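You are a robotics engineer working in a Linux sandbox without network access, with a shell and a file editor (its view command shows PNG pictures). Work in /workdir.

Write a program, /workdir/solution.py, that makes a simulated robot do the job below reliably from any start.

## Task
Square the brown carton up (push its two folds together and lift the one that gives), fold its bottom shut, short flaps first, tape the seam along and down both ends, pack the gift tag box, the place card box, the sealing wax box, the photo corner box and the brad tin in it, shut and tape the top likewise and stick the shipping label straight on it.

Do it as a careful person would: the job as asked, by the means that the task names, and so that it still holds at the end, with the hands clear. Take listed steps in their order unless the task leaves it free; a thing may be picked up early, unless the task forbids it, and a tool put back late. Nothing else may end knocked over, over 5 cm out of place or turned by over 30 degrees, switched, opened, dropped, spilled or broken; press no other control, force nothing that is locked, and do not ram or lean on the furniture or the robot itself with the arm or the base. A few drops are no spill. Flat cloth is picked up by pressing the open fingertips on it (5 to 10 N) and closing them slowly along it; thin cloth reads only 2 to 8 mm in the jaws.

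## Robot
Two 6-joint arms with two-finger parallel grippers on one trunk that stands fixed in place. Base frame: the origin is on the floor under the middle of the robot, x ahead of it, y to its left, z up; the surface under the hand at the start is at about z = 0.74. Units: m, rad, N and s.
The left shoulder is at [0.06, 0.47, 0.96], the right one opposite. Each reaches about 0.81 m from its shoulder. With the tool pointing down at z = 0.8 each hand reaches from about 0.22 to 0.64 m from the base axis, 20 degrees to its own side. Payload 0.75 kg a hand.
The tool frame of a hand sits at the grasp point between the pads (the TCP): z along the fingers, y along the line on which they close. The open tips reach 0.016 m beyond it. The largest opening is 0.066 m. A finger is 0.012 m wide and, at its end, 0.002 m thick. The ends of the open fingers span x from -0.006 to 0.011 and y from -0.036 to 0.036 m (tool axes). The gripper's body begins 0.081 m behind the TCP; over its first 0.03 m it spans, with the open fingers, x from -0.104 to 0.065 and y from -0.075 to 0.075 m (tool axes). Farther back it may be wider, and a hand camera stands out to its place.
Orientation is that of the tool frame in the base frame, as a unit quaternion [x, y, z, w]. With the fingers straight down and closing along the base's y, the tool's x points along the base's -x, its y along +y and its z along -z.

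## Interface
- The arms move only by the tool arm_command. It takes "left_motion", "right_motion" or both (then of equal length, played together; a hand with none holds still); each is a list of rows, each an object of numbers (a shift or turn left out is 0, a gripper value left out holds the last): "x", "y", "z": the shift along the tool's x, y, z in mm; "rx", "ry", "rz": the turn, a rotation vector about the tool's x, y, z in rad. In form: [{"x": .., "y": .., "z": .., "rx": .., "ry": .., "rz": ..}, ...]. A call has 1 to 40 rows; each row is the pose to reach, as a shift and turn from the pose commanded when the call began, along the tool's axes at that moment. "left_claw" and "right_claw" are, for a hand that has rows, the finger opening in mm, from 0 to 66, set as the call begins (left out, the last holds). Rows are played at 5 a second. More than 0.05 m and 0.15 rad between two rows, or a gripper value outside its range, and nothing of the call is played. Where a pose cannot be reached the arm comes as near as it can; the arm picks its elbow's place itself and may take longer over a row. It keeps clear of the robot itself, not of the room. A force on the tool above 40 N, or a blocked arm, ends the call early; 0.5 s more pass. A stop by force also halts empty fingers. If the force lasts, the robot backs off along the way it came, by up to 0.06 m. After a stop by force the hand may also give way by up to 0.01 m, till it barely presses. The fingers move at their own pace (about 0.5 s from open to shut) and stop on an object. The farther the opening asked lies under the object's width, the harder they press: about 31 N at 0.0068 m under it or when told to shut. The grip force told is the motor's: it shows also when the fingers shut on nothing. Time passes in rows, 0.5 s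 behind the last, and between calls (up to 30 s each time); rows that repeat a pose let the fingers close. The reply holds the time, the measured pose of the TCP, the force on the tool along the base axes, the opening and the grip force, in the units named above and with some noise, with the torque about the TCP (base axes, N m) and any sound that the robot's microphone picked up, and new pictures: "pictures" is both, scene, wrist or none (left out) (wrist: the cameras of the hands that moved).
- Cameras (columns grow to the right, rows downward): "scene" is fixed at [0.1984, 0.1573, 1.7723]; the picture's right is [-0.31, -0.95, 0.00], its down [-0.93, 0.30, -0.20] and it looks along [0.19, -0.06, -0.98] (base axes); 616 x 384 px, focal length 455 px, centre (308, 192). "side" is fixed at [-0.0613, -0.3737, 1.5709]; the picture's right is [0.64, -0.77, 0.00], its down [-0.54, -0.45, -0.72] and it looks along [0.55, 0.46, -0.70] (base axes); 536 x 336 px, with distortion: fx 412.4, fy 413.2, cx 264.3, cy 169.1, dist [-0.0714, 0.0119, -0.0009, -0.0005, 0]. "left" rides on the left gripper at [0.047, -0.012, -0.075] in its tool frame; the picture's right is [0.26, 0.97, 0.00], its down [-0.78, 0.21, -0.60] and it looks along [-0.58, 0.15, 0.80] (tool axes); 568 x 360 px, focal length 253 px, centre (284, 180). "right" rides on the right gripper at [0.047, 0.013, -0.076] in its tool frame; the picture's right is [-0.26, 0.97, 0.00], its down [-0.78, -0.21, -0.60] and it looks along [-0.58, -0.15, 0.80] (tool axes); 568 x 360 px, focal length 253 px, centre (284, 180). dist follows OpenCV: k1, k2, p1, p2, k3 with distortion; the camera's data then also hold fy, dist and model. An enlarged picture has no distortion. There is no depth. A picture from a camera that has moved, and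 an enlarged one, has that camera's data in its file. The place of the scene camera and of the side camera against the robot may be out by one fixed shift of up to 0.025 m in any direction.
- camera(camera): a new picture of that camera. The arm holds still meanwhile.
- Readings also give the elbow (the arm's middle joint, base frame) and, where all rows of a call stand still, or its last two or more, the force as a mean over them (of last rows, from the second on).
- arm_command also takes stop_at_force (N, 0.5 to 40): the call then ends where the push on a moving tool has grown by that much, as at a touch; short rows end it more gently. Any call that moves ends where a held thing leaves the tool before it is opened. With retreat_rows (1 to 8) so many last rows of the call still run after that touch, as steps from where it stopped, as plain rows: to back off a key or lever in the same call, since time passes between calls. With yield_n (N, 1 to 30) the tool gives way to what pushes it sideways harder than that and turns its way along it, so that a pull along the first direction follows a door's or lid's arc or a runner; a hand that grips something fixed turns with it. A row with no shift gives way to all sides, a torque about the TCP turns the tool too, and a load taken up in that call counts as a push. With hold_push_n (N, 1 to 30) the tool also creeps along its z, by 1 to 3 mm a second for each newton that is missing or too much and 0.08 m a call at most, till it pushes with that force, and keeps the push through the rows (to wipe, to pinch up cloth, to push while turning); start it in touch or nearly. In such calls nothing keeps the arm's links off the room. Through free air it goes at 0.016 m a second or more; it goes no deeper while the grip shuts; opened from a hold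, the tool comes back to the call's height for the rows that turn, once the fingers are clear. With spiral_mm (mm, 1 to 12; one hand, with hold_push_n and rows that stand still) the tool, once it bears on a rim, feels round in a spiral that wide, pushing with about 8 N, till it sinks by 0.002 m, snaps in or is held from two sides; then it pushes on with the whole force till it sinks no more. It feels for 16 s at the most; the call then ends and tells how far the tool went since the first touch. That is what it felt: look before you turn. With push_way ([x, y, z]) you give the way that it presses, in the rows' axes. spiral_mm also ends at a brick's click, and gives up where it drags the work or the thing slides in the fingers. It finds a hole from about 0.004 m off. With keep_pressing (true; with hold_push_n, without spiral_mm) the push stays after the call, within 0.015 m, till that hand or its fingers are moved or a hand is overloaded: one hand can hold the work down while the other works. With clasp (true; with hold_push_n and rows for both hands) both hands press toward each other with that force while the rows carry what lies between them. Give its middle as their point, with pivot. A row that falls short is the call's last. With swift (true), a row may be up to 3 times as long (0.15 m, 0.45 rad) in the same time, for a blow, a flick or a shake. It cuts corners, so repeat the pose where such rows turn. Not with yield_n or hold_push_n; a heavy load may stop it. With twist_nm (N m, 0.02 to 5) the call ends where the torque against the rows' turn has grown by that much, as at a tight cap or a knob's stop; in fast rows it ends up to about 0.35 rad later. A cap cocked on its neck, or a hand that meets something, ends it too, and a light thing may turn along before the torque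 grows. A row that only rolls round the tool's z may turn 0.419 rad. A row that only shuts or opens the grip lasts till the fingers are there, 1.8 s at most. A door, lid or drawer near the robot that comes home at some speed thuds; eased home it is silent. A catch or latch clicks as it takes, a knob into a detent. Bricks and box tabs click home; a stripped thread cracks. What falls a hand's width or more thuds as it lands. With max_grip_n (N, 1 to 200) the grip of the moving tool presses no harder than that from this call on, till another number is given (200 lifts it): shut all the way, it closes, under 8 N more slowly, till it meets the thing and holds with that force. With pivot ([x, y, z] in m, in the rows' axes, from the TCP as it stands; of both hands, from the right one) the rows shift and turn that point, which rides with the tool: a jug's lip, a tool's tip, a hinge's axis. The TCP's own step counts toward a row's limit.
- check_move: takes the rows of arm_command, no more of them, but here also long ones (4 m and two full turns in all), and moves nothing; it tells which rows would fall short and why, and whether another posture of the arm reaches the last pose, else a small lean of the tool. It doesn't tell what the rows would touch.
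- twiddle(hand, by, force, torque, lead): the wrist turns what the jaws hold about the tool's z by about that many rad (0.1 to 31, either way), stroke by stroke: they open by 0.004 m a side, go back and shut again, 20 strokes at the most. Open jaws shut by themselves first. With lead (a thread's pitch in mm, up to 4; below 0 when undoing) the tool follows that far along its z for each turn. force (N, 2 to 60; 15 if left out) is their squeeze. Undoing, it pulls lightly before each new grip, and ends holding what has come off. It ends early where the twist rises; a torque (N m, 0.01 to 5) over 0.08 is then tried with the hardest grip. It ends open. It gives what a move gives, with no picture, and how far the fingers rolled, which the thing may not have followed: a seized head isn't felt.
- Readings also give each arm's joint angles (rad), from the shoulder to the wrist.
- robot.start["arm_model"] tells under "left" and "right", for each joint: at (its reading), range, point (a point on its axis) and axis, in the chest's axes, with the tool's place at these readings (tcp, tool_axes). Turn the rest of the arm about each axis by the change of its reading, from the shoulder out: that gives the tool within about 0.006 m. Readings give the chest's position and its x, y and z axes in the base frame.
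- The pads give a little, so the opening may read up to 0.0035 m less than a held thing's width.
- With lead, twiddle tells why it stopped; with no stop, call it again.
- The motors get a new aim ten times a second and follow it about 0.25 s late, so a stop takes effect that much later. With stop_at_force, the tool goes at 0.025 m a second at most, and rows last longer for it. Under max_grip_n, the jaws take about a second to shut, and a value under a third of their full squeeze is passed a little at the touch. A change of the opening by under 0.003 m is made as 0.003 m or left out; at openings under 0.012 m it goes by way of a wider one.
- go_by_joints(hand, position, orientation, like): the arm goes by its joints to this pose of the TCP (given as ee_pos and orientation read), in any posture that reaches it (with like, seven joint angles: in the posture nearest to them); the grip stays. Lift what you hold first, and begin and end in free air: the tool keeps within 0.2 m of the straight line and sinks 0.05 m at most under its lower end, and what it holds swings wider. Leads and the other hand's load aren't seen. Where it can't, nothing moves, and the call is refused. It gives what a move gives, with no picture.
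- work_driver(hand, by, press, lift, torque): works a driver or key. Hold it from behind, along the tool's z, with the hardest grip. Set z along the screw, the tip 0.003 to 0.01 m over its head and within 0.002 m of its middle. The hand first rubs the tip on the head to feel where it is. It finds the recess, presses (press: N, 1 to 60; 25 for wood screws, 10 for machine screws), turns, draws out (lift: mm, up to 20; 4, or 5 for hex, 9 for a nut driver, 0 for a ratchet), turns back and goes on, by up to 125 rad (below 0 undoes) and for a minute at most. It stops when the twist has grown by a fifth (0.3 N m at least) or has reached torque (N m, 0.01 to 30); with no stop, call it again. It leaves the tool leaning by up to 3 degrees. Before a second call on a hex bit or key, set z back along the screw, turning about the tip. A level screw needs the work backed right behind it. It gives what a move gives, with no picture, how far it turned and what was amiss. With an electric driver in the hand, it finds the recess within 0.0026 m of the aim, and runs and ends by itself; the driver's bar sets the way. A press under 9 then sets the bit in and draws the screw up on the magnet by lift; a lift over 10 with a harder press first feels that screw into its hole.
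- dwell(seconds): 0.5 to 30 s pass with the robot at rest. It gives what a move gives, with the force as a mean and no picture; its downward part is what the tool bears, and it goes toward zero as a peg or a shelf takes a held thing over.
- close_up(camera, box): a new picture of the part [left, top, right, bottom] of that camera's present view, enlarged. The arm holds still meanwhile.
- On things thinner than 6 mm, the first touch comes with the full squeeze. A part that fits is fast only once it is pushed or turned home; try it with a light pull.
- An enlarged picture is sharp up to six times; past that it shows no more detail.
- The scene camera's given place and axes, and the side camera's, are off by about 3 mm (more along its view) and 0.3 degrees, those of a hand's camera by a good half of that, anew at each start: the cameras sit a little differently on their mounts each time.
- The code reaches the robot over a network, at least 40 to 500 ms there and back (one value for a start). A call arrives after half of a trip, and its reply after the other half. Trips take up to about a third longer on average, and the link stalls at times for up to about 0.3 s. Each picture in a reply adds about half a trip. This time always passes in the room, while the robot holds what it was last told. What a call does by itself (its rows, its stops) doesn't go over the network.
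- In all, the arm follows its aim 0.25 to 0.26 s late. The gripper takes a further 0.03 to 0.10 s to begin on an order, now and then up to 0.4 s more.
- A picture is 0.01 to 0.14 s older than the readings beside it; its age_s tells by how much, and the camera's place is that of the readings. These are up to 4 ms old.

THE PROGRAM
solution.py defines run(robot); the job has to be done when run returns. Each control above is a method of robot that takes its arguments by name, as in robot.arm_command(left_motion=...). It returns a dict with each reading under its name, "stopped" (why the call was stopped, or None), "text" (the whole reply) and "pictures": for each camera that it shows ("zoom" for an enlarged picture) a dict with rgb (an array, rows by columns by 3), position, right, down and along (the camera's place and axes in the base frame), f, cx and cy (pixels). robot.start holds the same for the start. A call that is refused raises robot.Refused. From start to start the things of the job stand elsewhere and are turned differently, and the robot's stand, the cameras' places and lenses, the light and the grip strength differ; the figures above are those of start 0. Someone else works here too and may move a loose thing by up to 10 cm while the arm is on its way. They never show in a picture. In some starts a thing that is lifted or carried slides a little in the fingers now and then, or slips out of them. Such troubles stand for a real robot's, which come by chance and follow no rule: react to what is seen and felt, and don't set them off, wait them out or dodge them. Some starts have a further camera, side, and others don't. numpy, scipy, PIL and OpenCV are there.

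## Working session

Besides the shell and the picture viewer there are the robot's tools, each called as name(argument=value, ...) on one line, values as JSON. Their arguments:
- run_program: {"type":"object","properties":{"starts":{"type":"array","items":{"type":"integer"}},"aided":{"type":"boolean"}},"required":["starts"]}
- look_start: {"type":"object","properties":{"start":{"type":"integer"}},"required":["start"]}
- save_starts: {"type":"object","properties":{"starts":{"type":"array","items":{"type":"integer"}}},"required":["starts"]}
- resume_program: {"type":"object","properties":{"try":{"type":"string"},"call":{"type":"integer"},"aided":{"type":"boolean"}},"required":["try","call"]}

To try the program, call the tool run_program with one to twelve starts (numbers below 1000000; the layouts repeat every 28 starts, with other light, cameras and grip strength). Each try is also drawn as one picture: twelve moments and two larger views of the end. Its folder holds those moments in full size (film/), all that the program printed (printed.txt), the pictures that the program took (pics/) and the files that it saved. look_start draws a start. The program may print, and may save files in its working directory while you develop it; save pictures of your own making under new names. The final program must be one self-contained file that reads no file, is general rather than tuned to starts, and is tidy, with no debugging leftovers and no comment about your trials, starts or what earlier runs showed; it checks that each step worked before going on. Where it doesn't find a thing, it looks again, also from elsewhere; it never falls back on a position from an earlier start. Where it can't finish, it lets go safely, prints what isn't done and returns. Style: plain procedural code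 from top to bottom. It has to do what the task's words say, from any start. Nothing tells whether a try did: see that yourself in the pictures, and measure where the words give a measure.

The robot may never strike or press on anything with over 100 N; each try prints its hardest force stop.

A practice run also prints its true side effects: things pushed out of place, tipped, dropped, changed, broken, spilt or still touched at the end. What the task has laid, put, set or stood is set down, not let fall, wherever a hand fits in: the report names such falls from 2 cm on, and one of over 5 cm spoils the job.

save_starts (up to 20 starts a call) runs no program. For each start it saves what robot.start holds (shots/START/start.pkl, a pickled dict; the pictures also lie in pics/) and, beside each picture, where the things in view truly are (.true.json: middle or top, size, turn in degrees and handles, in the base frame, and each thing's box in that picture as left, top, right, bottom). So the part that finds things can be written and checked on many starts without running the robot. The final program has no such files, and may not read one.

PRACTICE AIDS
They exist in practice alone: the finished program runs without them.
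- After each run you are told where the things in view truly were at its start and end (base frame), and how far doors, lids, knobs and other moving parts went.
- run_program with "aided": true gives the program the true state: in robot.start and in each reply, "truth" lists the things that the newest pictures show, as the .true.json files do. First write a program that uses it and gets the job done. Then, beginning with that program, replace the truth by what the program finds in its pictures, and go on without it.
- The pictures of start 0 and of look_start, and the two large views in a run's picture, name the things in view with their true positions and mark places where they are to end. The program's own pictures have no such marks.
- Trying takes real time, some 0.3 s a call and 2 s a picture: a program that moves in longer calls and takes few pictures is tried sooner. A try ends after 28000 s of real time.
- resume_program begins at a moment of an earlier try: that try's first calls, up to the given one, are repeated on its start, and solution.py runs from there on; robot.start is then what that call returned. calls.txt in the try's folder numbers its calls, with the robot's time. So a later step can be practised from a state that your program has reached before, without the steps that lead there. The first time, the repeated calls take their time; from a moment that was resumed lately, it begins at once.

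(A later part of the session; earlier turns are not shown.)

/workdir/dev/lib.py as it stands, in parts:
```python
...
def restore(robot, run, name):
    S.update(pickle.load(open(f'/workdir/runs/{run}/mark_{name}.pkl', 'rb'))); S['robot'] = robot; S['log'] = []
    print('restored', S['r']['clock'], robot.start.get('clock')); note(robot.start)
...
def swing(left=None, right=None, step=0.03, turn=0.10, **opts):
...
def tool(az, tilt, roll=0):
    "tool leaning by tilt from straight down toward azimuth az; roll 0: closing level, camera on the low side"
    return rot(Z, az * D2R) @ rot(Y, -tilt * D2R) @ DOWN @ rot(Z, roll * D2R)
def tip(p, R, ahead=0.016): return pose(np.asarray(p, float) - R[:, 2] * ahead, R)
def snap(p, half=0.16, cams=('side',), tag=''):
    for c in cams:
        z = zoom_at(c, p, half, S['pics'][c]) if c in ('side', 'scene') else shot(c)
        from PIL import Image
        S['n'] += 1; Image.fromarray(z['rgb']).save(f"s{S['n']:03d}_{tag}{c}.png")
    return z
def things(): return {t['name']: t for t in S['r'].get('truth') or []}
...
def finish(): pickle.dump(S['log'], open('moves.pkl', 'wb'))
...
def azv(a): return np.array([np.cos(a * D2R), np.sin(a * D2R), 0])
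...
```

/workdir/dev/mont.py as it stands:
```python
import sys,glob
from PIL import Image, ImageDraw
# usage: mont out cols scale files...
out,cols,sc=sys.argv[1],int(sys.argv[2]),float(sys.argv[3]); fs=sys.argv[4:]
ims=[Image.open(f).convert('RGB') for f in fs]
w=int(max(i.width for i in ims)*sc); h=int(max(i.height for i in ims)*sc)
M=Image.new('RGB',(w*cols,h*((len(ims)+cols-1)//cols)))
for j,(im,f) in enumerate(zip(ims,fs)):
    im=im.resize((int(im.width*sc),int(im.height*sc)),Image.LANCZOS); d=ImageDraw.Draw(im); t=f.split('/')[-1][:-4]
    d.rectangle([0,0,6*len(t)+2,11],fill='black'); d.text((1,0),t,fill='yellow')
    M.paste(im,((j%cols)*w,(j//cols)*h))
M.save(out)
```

resume_program(try="081_start5", call=212, aided=true)

```text
start 5: the program crashed; ended at 598 s after 88 calls; force stops 0; side effects: order carton left top is still touched; order carton right top is still touched; picture: runs/082_start5/film.png
truly, at the start (base frame, m): brown carton middle [0.43, 0.09, 0.742], turned -90.0 degrees; gift tag box middle [0.52, 0.39, 0.759], turned -93.0 degrees; brown carton inside top [0.388, 0.09, 0.818], turned -90.0 degrees; place card box middle [0.52, 0.3, 0.76], turned -87.0 degrees; sealing wax box middle [0.385, 0.39, 0.757], turned -87.0 degrees; photo corner box middle [0.41, 0.3, 0.758], turned -93.0 degrees; brad tin middle [0.33, 0.3, 0.756], turned -90.0 degrees; shipping label middle [0.414, -0.425, 0.815], turned -90.0 degrees; brown carton back bottom flap middle [0.344, -0.06, 0.751], turned to 0.0 degrees (shut 90.0, open 0.0); brown carton back wall middle [0.43, -0.06, 0.751], turned to 178.0 degrees (shut 90.0, open 0.0); order tray middle [0.435, 0.345, 0.745], turned -90.0 degrees; brown carton front bottom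 flap middle [0.344, 0.09, 0.742], turned to 0.0 degrees (shut 90.0, open 0.0); brown carton back top flap middle [0.517, -0.06, 0.751], turned to 0.0 degrees (shut 90.0, open 0.0); brown carton left bottom flap middle [0.348, 0.125, 0.748], turned to 0.0 degrees (shut 90.0, open 0.0); brown carton left wall middle [0.43, 0.125, 0.748], turned to 2.0 degrees (shut 90.0, open 0.0); blue tape gun middle [0.446, -0.265, 0.769], turned 0.0 degrees
truly, at the end (base frame, m): brown carton middle [0.513, 0.091, 0.79], turned -91.0 degrees; gift tag box middle [0.447, 0.117, 0.76], turned -91.0 degrees; place card box middle [0.445, 0.06, 0.762], turned -92.0 degrees; sealing wax box middle [0.442, 0.091, 0.787], turned -89.0 degrees; photo corner box middle [0.414, 0.09, 0.812], turned -89.0 degrees; brad tin middle [0.475, 0.091, 0.81], turned -89.0 degrees; shipping label middle [0.414, -0.425, 0.815], turned -90.0 degrees; brown carton right top flap middle [0.434, 0.004, 0.806], turned to 136.9 degrees (shut 90.0, open 0.0); brown carton right wall middle [0.434, -0.022, 0.79], turned to 87.5 degrees (shut 90.0, open 0.0); brown carton left top flap middle [0.439, 0.17, 0.812], turned to 124.8 degrees (shut 90.0, open 0.0); brown carton left wall middle [0.439, 0.201, 0.79], turned to 87.5 degrees (shut 90.0, open 0.0); brown carton right bottom flap middle [0.434, 0.016, 0.746], turned to 89.8 degrees (shut 90.0, open 0.0); brown carton left bottom flap middle [0.44, 0.163, 0.746], turned to 89.8 degrees (shut 90.0, open 0.0); brown carton front top flap middle [0.514, 0.091, 0.876], turned to -1.2 degrees (shut 90.0, open 0.0); brown carton front bottom flap middle [0.475, 0.092, 0.742], turned to 90.1 degrees (shut 90.0, open 0.0); brown carton back bottom flap middle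 [0.398, 0.087, 0.742], turned to 90.0 degrees (shut 90.0, open 0.0)
truly, parts that move: brown carton back bottom flap turns from 90 (shut) to 0 (open) degrees: 0 at the start, 0 to 90.2 on the way, 90 at the end; brown carton back wall turns from 90 (shut) to 0 (open) degrees: 178 at the start, 92.5 to 178 on the way, 92.5 at the end; brown carton front bottom flap turns from 90 (shut) to 0 (open) degrees: 0 at the start, 0 to 90.3 on the way, 90.1 at the end; brown carton back top flap turns from 90 (shut) to 0 (open) degrees: 0 at the start, 0 to 1.1 on the way, 0.9 at the end; brown carton left bottom flap turns from 90 (shut) to 0 (open) degrees: 0 at the start, 0 to 94 on the way, 89.8 at the end; brown carton left wall turns from 90 (shut) to 0 (open) degrees: 2 at the start, 2 to 87.5 on the way, 87.5 at the end; brown carton right wall turns from 90 (shut) to 0 (open) degrees: 87.5 at the start, 87.5 to 87.5 on the way, 87.5 at the end; brown carton right top flap turns from 90 (shut) to 0 (open) degrees: -0 at the start, -0 to 172 on the way, 136.9 at the end
.091, 0.79] -91.0
sealing wax box l [0.463 0.089 0.809] err [ 0.6  0.7 -0.6] [-0.2  0.4  0.1] F [ 2.  -2.7  3.6] w 0.0392 t 510.0
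{'gift': ([10.0, 28.0, 761.0], -91.0, 6), 'place': ([9.0, -30.0, 762.0], -92.0, 6), 'sealing': ([5.0, 3.0, 787.0], -90.0, 2)} [0.511, 0.091, 0.79] -91.0
photo corner box l [0.432 0.088 0.834] err [-0.  -1.  -1.1] [ 0.1  0.1 -0.3] F [ 12.4 -13.7  -3.7] w 0.0432 t 537.5
{'gift': ([10.0, 28.0, 761.0], -91.0, 6), 'place': ([9.0, -30.0, 762.0], -92.0, 6), 'sealing': ([5.0, 3.0, 787.0], -90.0, 2), 'photo': ([-25.0, 2.0, 812.0], -91.0, 2)} [0.511, 0.091, 0.79] -91.0
brad tin l [0.47  0.088 0.832] err [1.  0.  0.6] [-0.1 -0.3 -0. ] F [ 15.8 -14.9  -3. ] w 0.0448 t 562.8
{'gift': ([10.0, 28.0, 761.0], -91.0, 6), 'place': ([9.0, -30.0, 762.0], -92.0, 6), 'sealing': ([5.0, 2.0, 787.0], -89.0, 2), 'photo': ([-24.0, 1.0, 812.0], -90.0, 2), 'brad': ([38.0, 1.0, 810.0], -90.0, 2)} [0.511, 0.091, 0.79] -91.0
MARK packed clock 573.0
STOPPED stopped in row 1 (right hand): the held thing left the tool; the commanded pose 
STOPPED stopped (right hand): the held thing left the tool; the commanded pose is now the measured one
STOPPED stopped (right hand): the held thing left the tool; the commanded pose is now the measured one
STOPPED stopped in row 2 (right hand): the held thing left the tool; the commanded pose 
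8 {'R': 170.3, 'L': 169.0, 'F': -1.2} wall [87.5] [0.513, 0.092, 0.791] -91.0 90 595.8
Traceback (most recent call last):
  File "solution.py", line 22, in run
    claw(left=66, right=66); go(**ends(0.108 - 0.033, 0.11)); swing(right=pose([0.3, -0.35, 1.05], DOWN), left=pose([0.33, 0.45, 1.0], DOWN)); snap(c, 0.13, cams=('scene',)); flaps('rel', 'top'); tell()
                             ~~^^^^^^^^^^^^^^^^^^^^^^^^^^^^^
  File "/workdir/dev/lib.py", line 73, in go
    for j in range(k): qs[h].append(solve(h, between(w[i], w[i + 1], (j + 1) / k), qs[h][-1]))
                                    ~~~~~^^^^^^^^^^^^^^^^^^^^^^^^^^^^^^^^^^^^^^^^^^^^^^^^^^^^
  File "/workdir/dev/lib.py", line 29, in solve
    if q is None: raise ValueError(f'out of reach {h} {T[:3,3]} {T[:3,2]}')
                  ^^^^^^^^^^^^^^^^^^^^^^^^^^^^^^^^^^^^^^^^^^^^^^^^^^^^^^^^^
ValueError: out of reach right [ 0.4498 -0.0193  0.9608] [ 0.1736 -0.003  -0.9848]
```

```bash
cd /workdir; rm tmp/m.png; python3 dev/mont.py tmp/m.png 4 0.75 runs/082_start5/s*.png; grep dwell runs/082_start5/calls.txt | tail -2
```

```text
212 433.6 s dwell
284 573.0 s dwell
```

View /workdir/tmp/m.png

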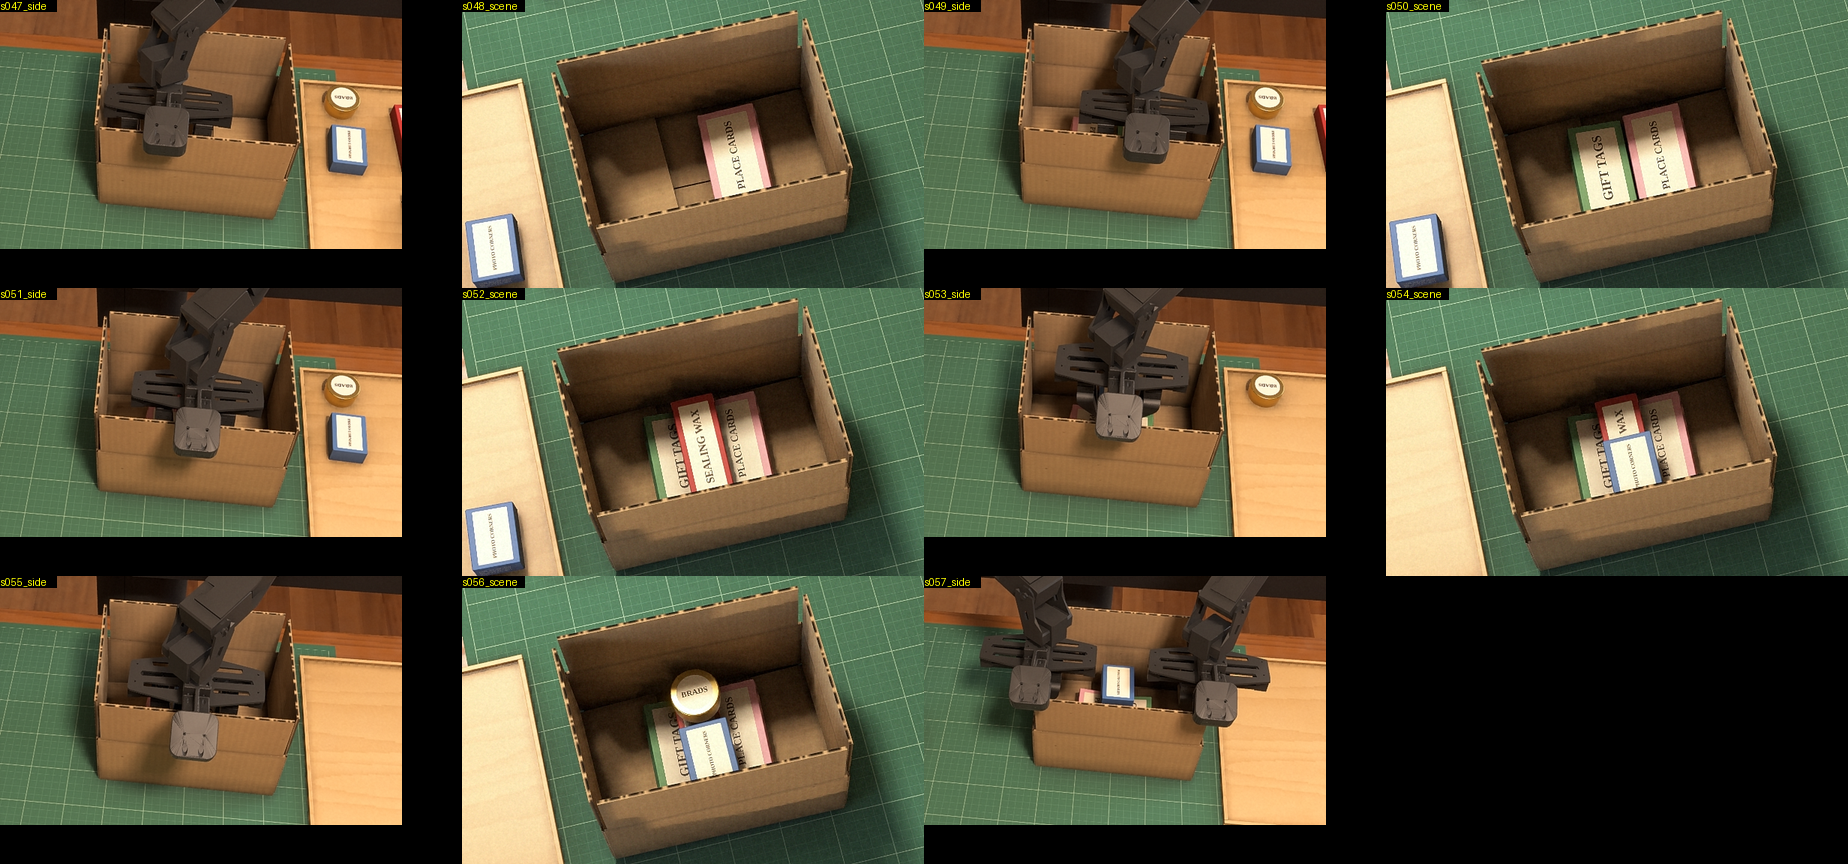

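```bash
cd /workdir
cat > solution.py <<'EOF'
import sys; sys.path.insert(0, '/workdir/dev')
from steps import *
def run(robot):
    restore(robot, '080_start5', 'turned')
    p = np.array([0.369, -0.425, 0.815])
    snap(p + [0.04, 0, 0], 0.08, cams=('side', 'scene'))
    print(things()['shipping label'])
    for az, tilt, d in ((60, 70, 0.06), (90, 80, 0.06)):
        R = tool(az, tilt, 0); swing(right=tip(p - d * R[:, 2] - 0.04 * azv(az) + 0.03 * Z, R), right_claw=60); snap(p, cams=('right',))
    finish()
EOF
```

```text
(no output)
```

resume_program(try="080_start5", call=186, aided=true)

```text
start 5: the program ran to its end; ended at 383 s after 6 calls; force stops 0; side effects: none; picture: runs/083_start5/film.png
truly, at the start (base frame, m): brown carton middle [0.43, 0.09, 0.742], turned -90.0 degrees; gift tag box middle [0.52, 0.39, 0.759], turned -93.0 degrees; brown carton inside top [0.388, 0.09, 0.818], turned -90.0 degrees; place card box middle [0.52, 0.3, 0.76], turned -87.0 degrees; sealing wax box middle [0.385, 0.39, 0.757], turned -87.0 degrees; photo corner box middle [0.41, 0.3, 0.758], turned -93.0 degrees; brad tin middle [0.33, 0.3, 0.756], turned -90.0 degrees; shipping label middle [0.414, -0.425, 0.815], turned -90.0 degrees; brown carton back bottom flap middle [0.344, -0.06, 0.751], turned to 0.0 degrees (shut 90.0, open 0.0); brown carton back wall middle [0.43, -0.06, 0.751], turned to 178.0 degrees (shut 90.0, open 0.0); order tray middle [0.435, 0.345, 0.745], turned -90.0 degrees; brown carton front bottom flap middle [0.344, 0.09, 0.742], turned to 0.0 degrees (shut 90.0, open 0.0); brown carton back top flap middle [0.517, -0.06, 0.751], turned to 0.0 degrees (shut 90.0, open 0.0); brown carton left bottom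 flap middle [0.348, 0.125, 0.748], turned to 0.0 degrees (shut 90.0, open 0.0); brown carton left wall middle [0.43, 0.125, 0.748], turned to 2.0 degrees (shut 90.0, open 0.0); blue tape gun middle [0.446, -0.265, 0.769], turned 0.0 degrees
truly, at the end (base frame, m): brown carton middle [0.355, 0.025, 0.864], turned -82.0 degrees; gift tag box middle [0.52, 0.39, 0.759], turned -93.0 degrees; brown carton inside top [0.431, 0.036, 0.906], turned -82.0 degrees; place card box middle [0.52, 0.3, 0.76], turned -87.0 degrees; sealing wax box middle [0.385, 0.39, 0.757], turned -87.0 degrees; photo corner box middle [0.41, 0.3, 0.758], turned -93.0 degrees; brad tin middle [0.33, 0.3, 0.756], turned -90.0 degrees; shipping label middle [0.414, -0.425, 0.815], turned -90.0 degrees; brown carton left bottom flap middle [0.42, 0.106, 0.905], turned to 95.3 degrees (shut 90.0, open 0.0); brown carton left wall middle [0.416, 0.143, 0.864], turned to 87.5 degrees (shut 90.0, open 0.0); label feeder middle [0.44, -0.425, 0.777], turned -90.0 degrees; brown carton front bottom flap middle [0.393, 0.031, 0.912], turned to 90.3 degrees (shut 90.0, open 0.0); brown carton back bottom flap middle [0.47, 0.035, 0.912], turned to 90.3 degrees (shut 90.0, open 0.0); brown carton left top flap middle [0.416, 0.143, 0.782], turned to -0.0 degrees (shut 90.0, open 0.0); brown carton back wall middle [0.508, 0.04, 0.864], turned to 92.5 degrees (shut 90.0, open 0.0); brown carton right bottom flap middle [0.443, -0.04, 0.906], turned to 93.8 degrees (shut 90.0, open 0.0)
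truly, parts that move: brown carton back bottom flap turns from 90 (shut) to 0 (open) degrees: 0 at the start, 0 to 90.4 on the way, 90.3 at the end; brown carton back wall turns from 90 (shut) to 0 (open) degrees: 178 at the start, 92.5 to 178 on the way, 92.5 at the end; brown carton front bottom flap turns from 90 (shut) to 0 (open) degrees: 0 at the start, 0 to 90.3 on the way, 90.3 at the end; brown carton back top flap turns from 90 (shut) to 0 (open) degrees: 0 at the start, 0 to 0.9 on the way, 0.9 at the end; brown carton left bottom flap turns from 90 (shut) to 0 (open) degrees: 0 at the start, 0 to 95.5 on the way, 95.3 at the end; brown carton left wall turns from 90 (shut) to 0 (open) degrees: 2 at the start, 2 to 87.5 on the way, 87.5 at the end; brown carton right bottom flap turns from 90 (shut) to 0 (open) degrees: 94 at the start, 93.8 to 94 on the way, 93.8 at the end; brown carton right wall turns from 90 (shut) to 0 (open) degrees: 87.5 at the start, 87.5 to 87.5 on the way, 87.5 at the end
restored 372.9 372.9
{'name': 'shipping label', 'centre': [0.414, -0.425, 0.815], 'size': [0.076, 0.114, 0.0], 'yaw': -90.0, 'tilt': 0, 'foot_top_z': [0.814, 0.816]}
```

```bash
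cd /workdir; rm tmp/m.png; python3 dev/mont.py tmp/m.png 2 1.3 runs/083_start5/s*.png
```

```text
(no output)
```

View /workdir/tmp/m.png

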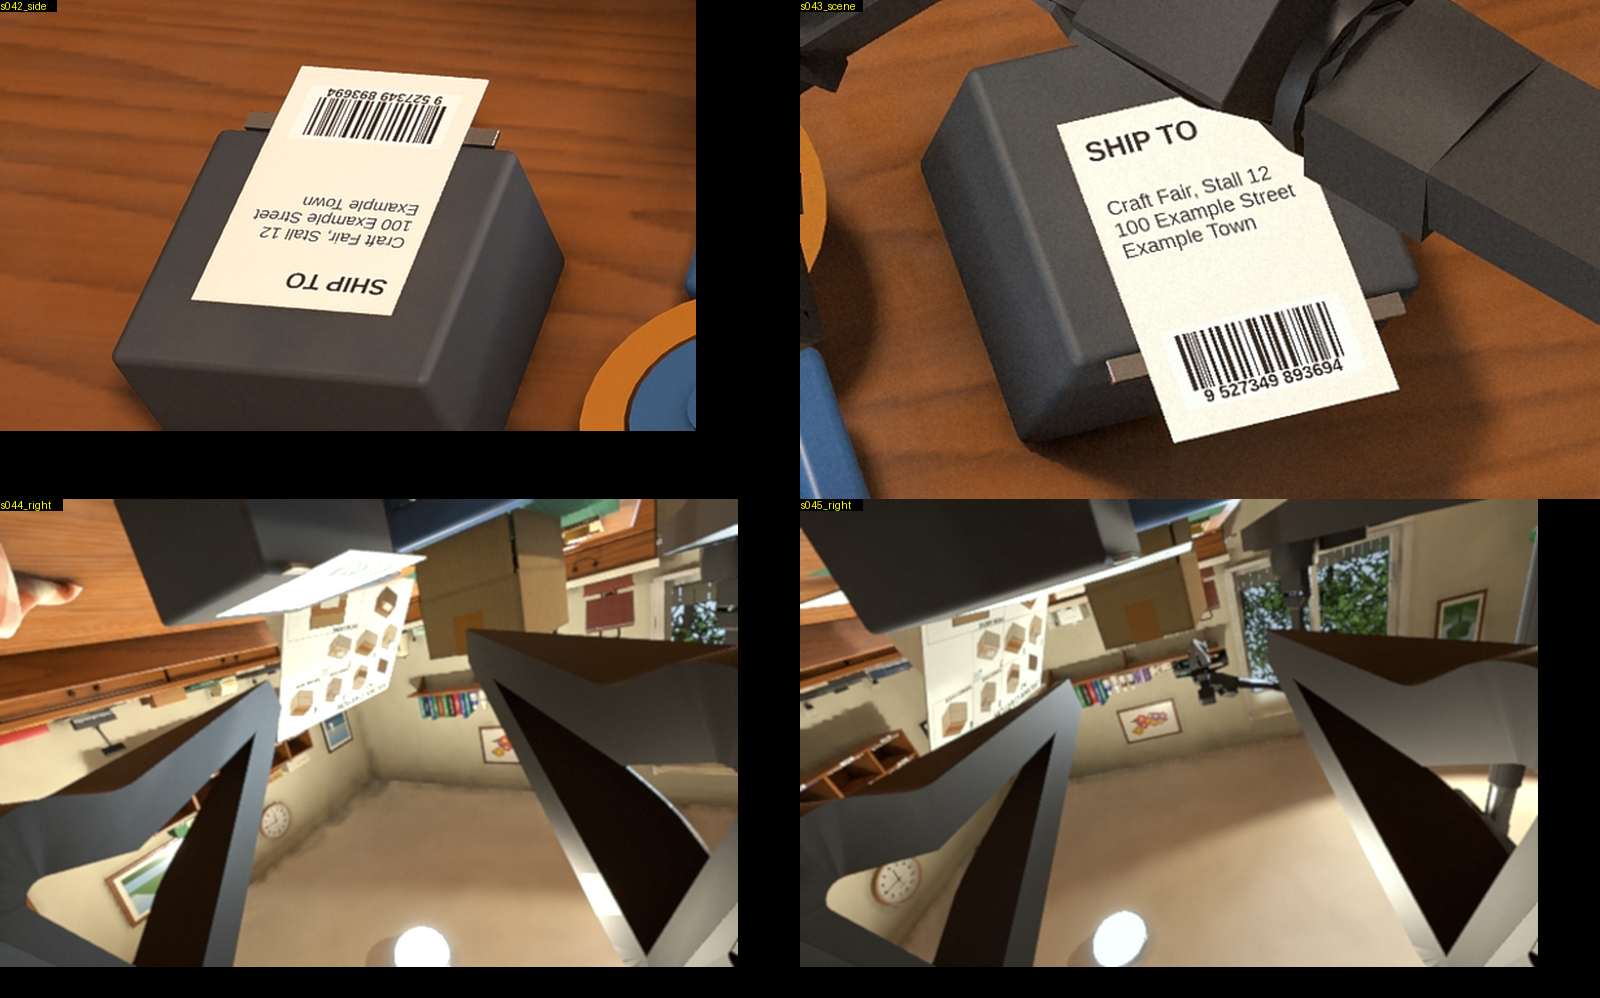

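```bash
cd /workdir && ls && wc -l dev/*.py && cat solution.py
```

```text
__pycache__
dev
mk
pics
runs
shots
solution.py
start0
tmp
   27 dev/e1.py
   27 dev/e2.py
   48 dev/grid.py
  274 dev/lib.py
   93 dev/lib0.py
   12 dev/mont.py
   77 dev/steps.py
   24 dev/vis.py
  582 total
import sys; sys.path.insert(0, '/workdir/dev')
from steps import *
def run(robot):
    restore(robot, '080_start5', 'turned')
    p = np.array([0.369, -0.425, 0.815])
    snap(p + [0.04, 0, 0], 0.08, cams=('side', 'scene'))
    print(things()['shipping label'])
    for az, tilt, d in ((60, 70, 0.06), (90, 80, 0.06)):
        R = tool(az, tilt, 0); swing(right=tip(p - d * R[:, 2] - 0.04 * azv(az) + 0.03 * Z, R), right_claw=60); snap(p, cams=('right',))
    finish()
```

```bash
cd /workdir && cat dev/lib0.py
```

```text
import numpy as np, json, pickle, os
import cv2
from scipy.spatial.transform import Rotation as Rot
np.set_printoptions(precision=4, suppress=True, linewidth=200)
S = {}
SIDE = {'left': 1, 'right': -1}
X, Y, Z = np.eye(3)
LIM = np.array([[-3.054, 3.054], [-1.815, 1.221], [0.035, 3.106], [-3.054, 3.054], [-1.832, 2.199], [-3.054, 3.054]])
R0 = np.array([[0, 0, 1.], [0, 1, 0], [-1, 0, 0]])
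def rot(axis, a): return Rot.from_rotvec(np.asarray(axis, float) * a).as_matrix()
def unit(v): v = np.asarray(v, float); return v / np.linalg.norm(v)
def rotvec(R): return Rot.from_matrix(R).as_rotvec()
def frame(z, x):
    z = unit(z); x = unit(np.asarray(x, float) - z * (z @ x)); return np.c_[x, np.cross(z, x), z]
def pose(p, R):
    T = np.eye(4); T[:3, :3] = R; T[:3, 3] = p; return T
def inv(T): return pose(-T[:3, :3].T @ T[:3, 3], T[:3, :3].T)
def fk(hand, q):
    m = -SIDE[hand]
    A = rot(Z, m * q[0]); sh = np.array([0.06, 0.47 * SIDE[hand], 0.96])
    e = sh + A @ rot(Y, q[1] - 1.3748) @ X * 0.3058
    B = A @ rot(Y, q[1] + q[2] - np.pi / 2)
    w = e + B @ X * 0.3
    R = B @ rot(X, m * q[3]) @ rot(Y, q[4]) @ rot(X, m * q[5]) @ R0
    return pose(w + R[:, 2] * 0.1998, R)
def ik(hand, T, flip=False):
    m = -SIDE[hand]
    d = T[:3, 3] - T[:3, 2] * 0.1998 - np.array([0.06, 0.47 * SIDE[hand], 0.96])
    yaw = np.arctan2(d[1], d[0]); r = np.linalg.norm(d); el = np.arctan2(d[2], np.hypot(d[0], d[1]))
    if r > 0.6057 or r < 0.02: return None
    a = np.arccos((0.3058 ** 2 + r * r - 0.09) / (2 * 0.3058 * r)); b = np.arccos((0.09 + r * r - 0.3058 ** 2) / (0.6 * r))
    q1 = 1.3748 - (el + a); q2 = np.pi / 2 - (el - b) - q1
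    M = (rot(Z, yaw) @ rot(Y, q1 + q2 - np.pi / 2)).T @ T[:3, :3] @ R0.T
    s = -1 if flip else 1
    q4 = s * np.arccos(np.clip(M[0, 0], -1, 1))
    q3 = np.arctan2(s * M[1, 0], -s * M[2, 0]); q5 = np.arctan2(s * M[0, 1], s * M[0, 2])
    return np.array([m * yaw, q1, q2, m * q3, q4, m * q5])
def margin(q): return -9 if q is None else min((q - LIM[:, 0]).min(), (LIM[:, 1] - q).min())
def note(r):
    S['r'] = dict(S.get('r', {}), **r); return r
def joints(hand): return np.delete(np.array(S['r'][hand + '_joint angles']), 2)
def read(hand): return pose(S['r'][hand + '_ee_pos'], Rot.from_quat(S['r'][hand + '_orientation']).as_matrix())
def force(hand): return np.array(S['r'][hand + '_wrist_force'])
def begin(robot):
    S['robot'] = robot; note(robot.start)
    S['cmd'] = {h: read(h) for h in SIDE}
def between(A, B, t):
    return pose(A[:3, 3] + t * (B[:3, 3] - A[:3, 3]), A[:3, :3] @ rot(rotvec(A[:3, :3].T @ B[:3, :3]), t))
def row(A, B):
    D = inv(A) @ B
    return dict(zip(('x', 'y', 'z', 'rx', 'ry', 'rz'), [float(v) for v in np.r_[D[:3, 3] * 1000, rotvec(D[:3, :3])]]))
def move(left=None, right=None, step=0.03, turn=0.12, hold=0, **opts):
    ways = {h: ([w] if isinstance(w, np.ndarray) else list(w)) for h, w in (('left', left), ('right', right)) if w is not None}
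    n = max(len(w) for w in ways.values())
    ways = {h: [S['cmd'][h]] + w + [w[-1]] * (n - len(w)) for h, w in ways.items()}
    dense = {h: [] for h in ways}
    for i in range(n):
        k = 1
        for w in ways.values():
            D = inv(w[i]) @ w[i + 1]
            k = max(k, int(np.ceil(max(np.linalg.norm(D[:3, 3]) / step, np.linalg.norm(rotvec(D[:3, :3])) / turn) - 1e-6)))
        for h, w in ways.items():
            dense[h] += [between(w[i], w[i + 1], (j + 1) / k) for j in range(k)]
    for h in dense: dense[h] += [dense[h][-1]] * hold
    total = len(next(iter(dense.values())))
    for a in range(0, total, 40):
        args = {h + '_motion': [row(S['cmd'][h], T) for T in d[a:a + 40]] for h, d in dense.items()}
        r = note(S['robot'].arm_command(**args, **opts))
        for h, d in dense.items(): S['cmd'][h] = read(h) if r['stopped'] else d[a:a + 40][-1]
        if r['stopped']:
            print('STOPPED', r['stopped']); break
    return r
def jump(hand, T, flip=False):
    q = ik(hand, T, flip)
    kw = {} if q is None else dict(like=[float(v) for v in np.insert(q, 2, 0)])
    r = note(S['robot'].go_by_joints(hand=hand, position=[float(v) for v in T[:3, 3]], orientation=[float(v) for v in Rot.from_matrix(T[:3, :3]).as_quat()], **kw))
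    S['cmd'][hand] = T.copy()
    if r['stopped']: print('STOPPED', r['stopped']); S['cmd'][hand] = read(hand)
    return r
def project(pic, p):
    d = np.asarray(p, float) - pic['position']; z = d @ pic['along']
    return np.stack([pic['cx'] + pic['f'] * (d @ pic['right']) / z, pic['cy'] + pic['f'] * (d @ pic['down']) / z], -1)
def shot(cam): return note(S['robot'].camera(camera=cam))['pictures'][cam]
def zoom(cam, box): return note(S['robot'].close_up(camera=cam, box=[int(b) for b in box]))['pictures']['zoom']
def zoom_at(cam, p, half, pic):
    u = project(pic, p); H, W = pic['rgb'].shape[:2]
    w = half * pic['f'] / ((np.asarray(p) - pic['position']) @ pic['along'])
    return zoom(cam, [max(0, u[0] - w * 1.6), max(0, u[1] - w), min(W, u[0] + w * 1.6), min(H, u[1] + w)])
CAM = {'left': pose([0.047, -0.012, -0.075], frame([-0.58, 0.15, 0.80], [0.26, 0.97, 0])), 'right': pose([0.047, 0.013, -0.076], frame([-0.58, -0.15, 0.80], [-0.26, 0.97, 0]))}
DOWN = frame(-Z, -X)
def report(tag, hand):
    D = inv(S['cmd'][hand]) @ read(hand)
    print(tag, hand, 'pos', read(hand)[:3, 3], 'err mm', np.round((read(hand)[:3, 3] - S['cmd'][hand][:3, 3]) * 1000, 1), 'deg', np.round(np.degrees(rotvec(D[:3, :3])), 1), 'F', force(hand), 'w', S['r'][hand + '_width'], 't', S['r']['clock'])
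```

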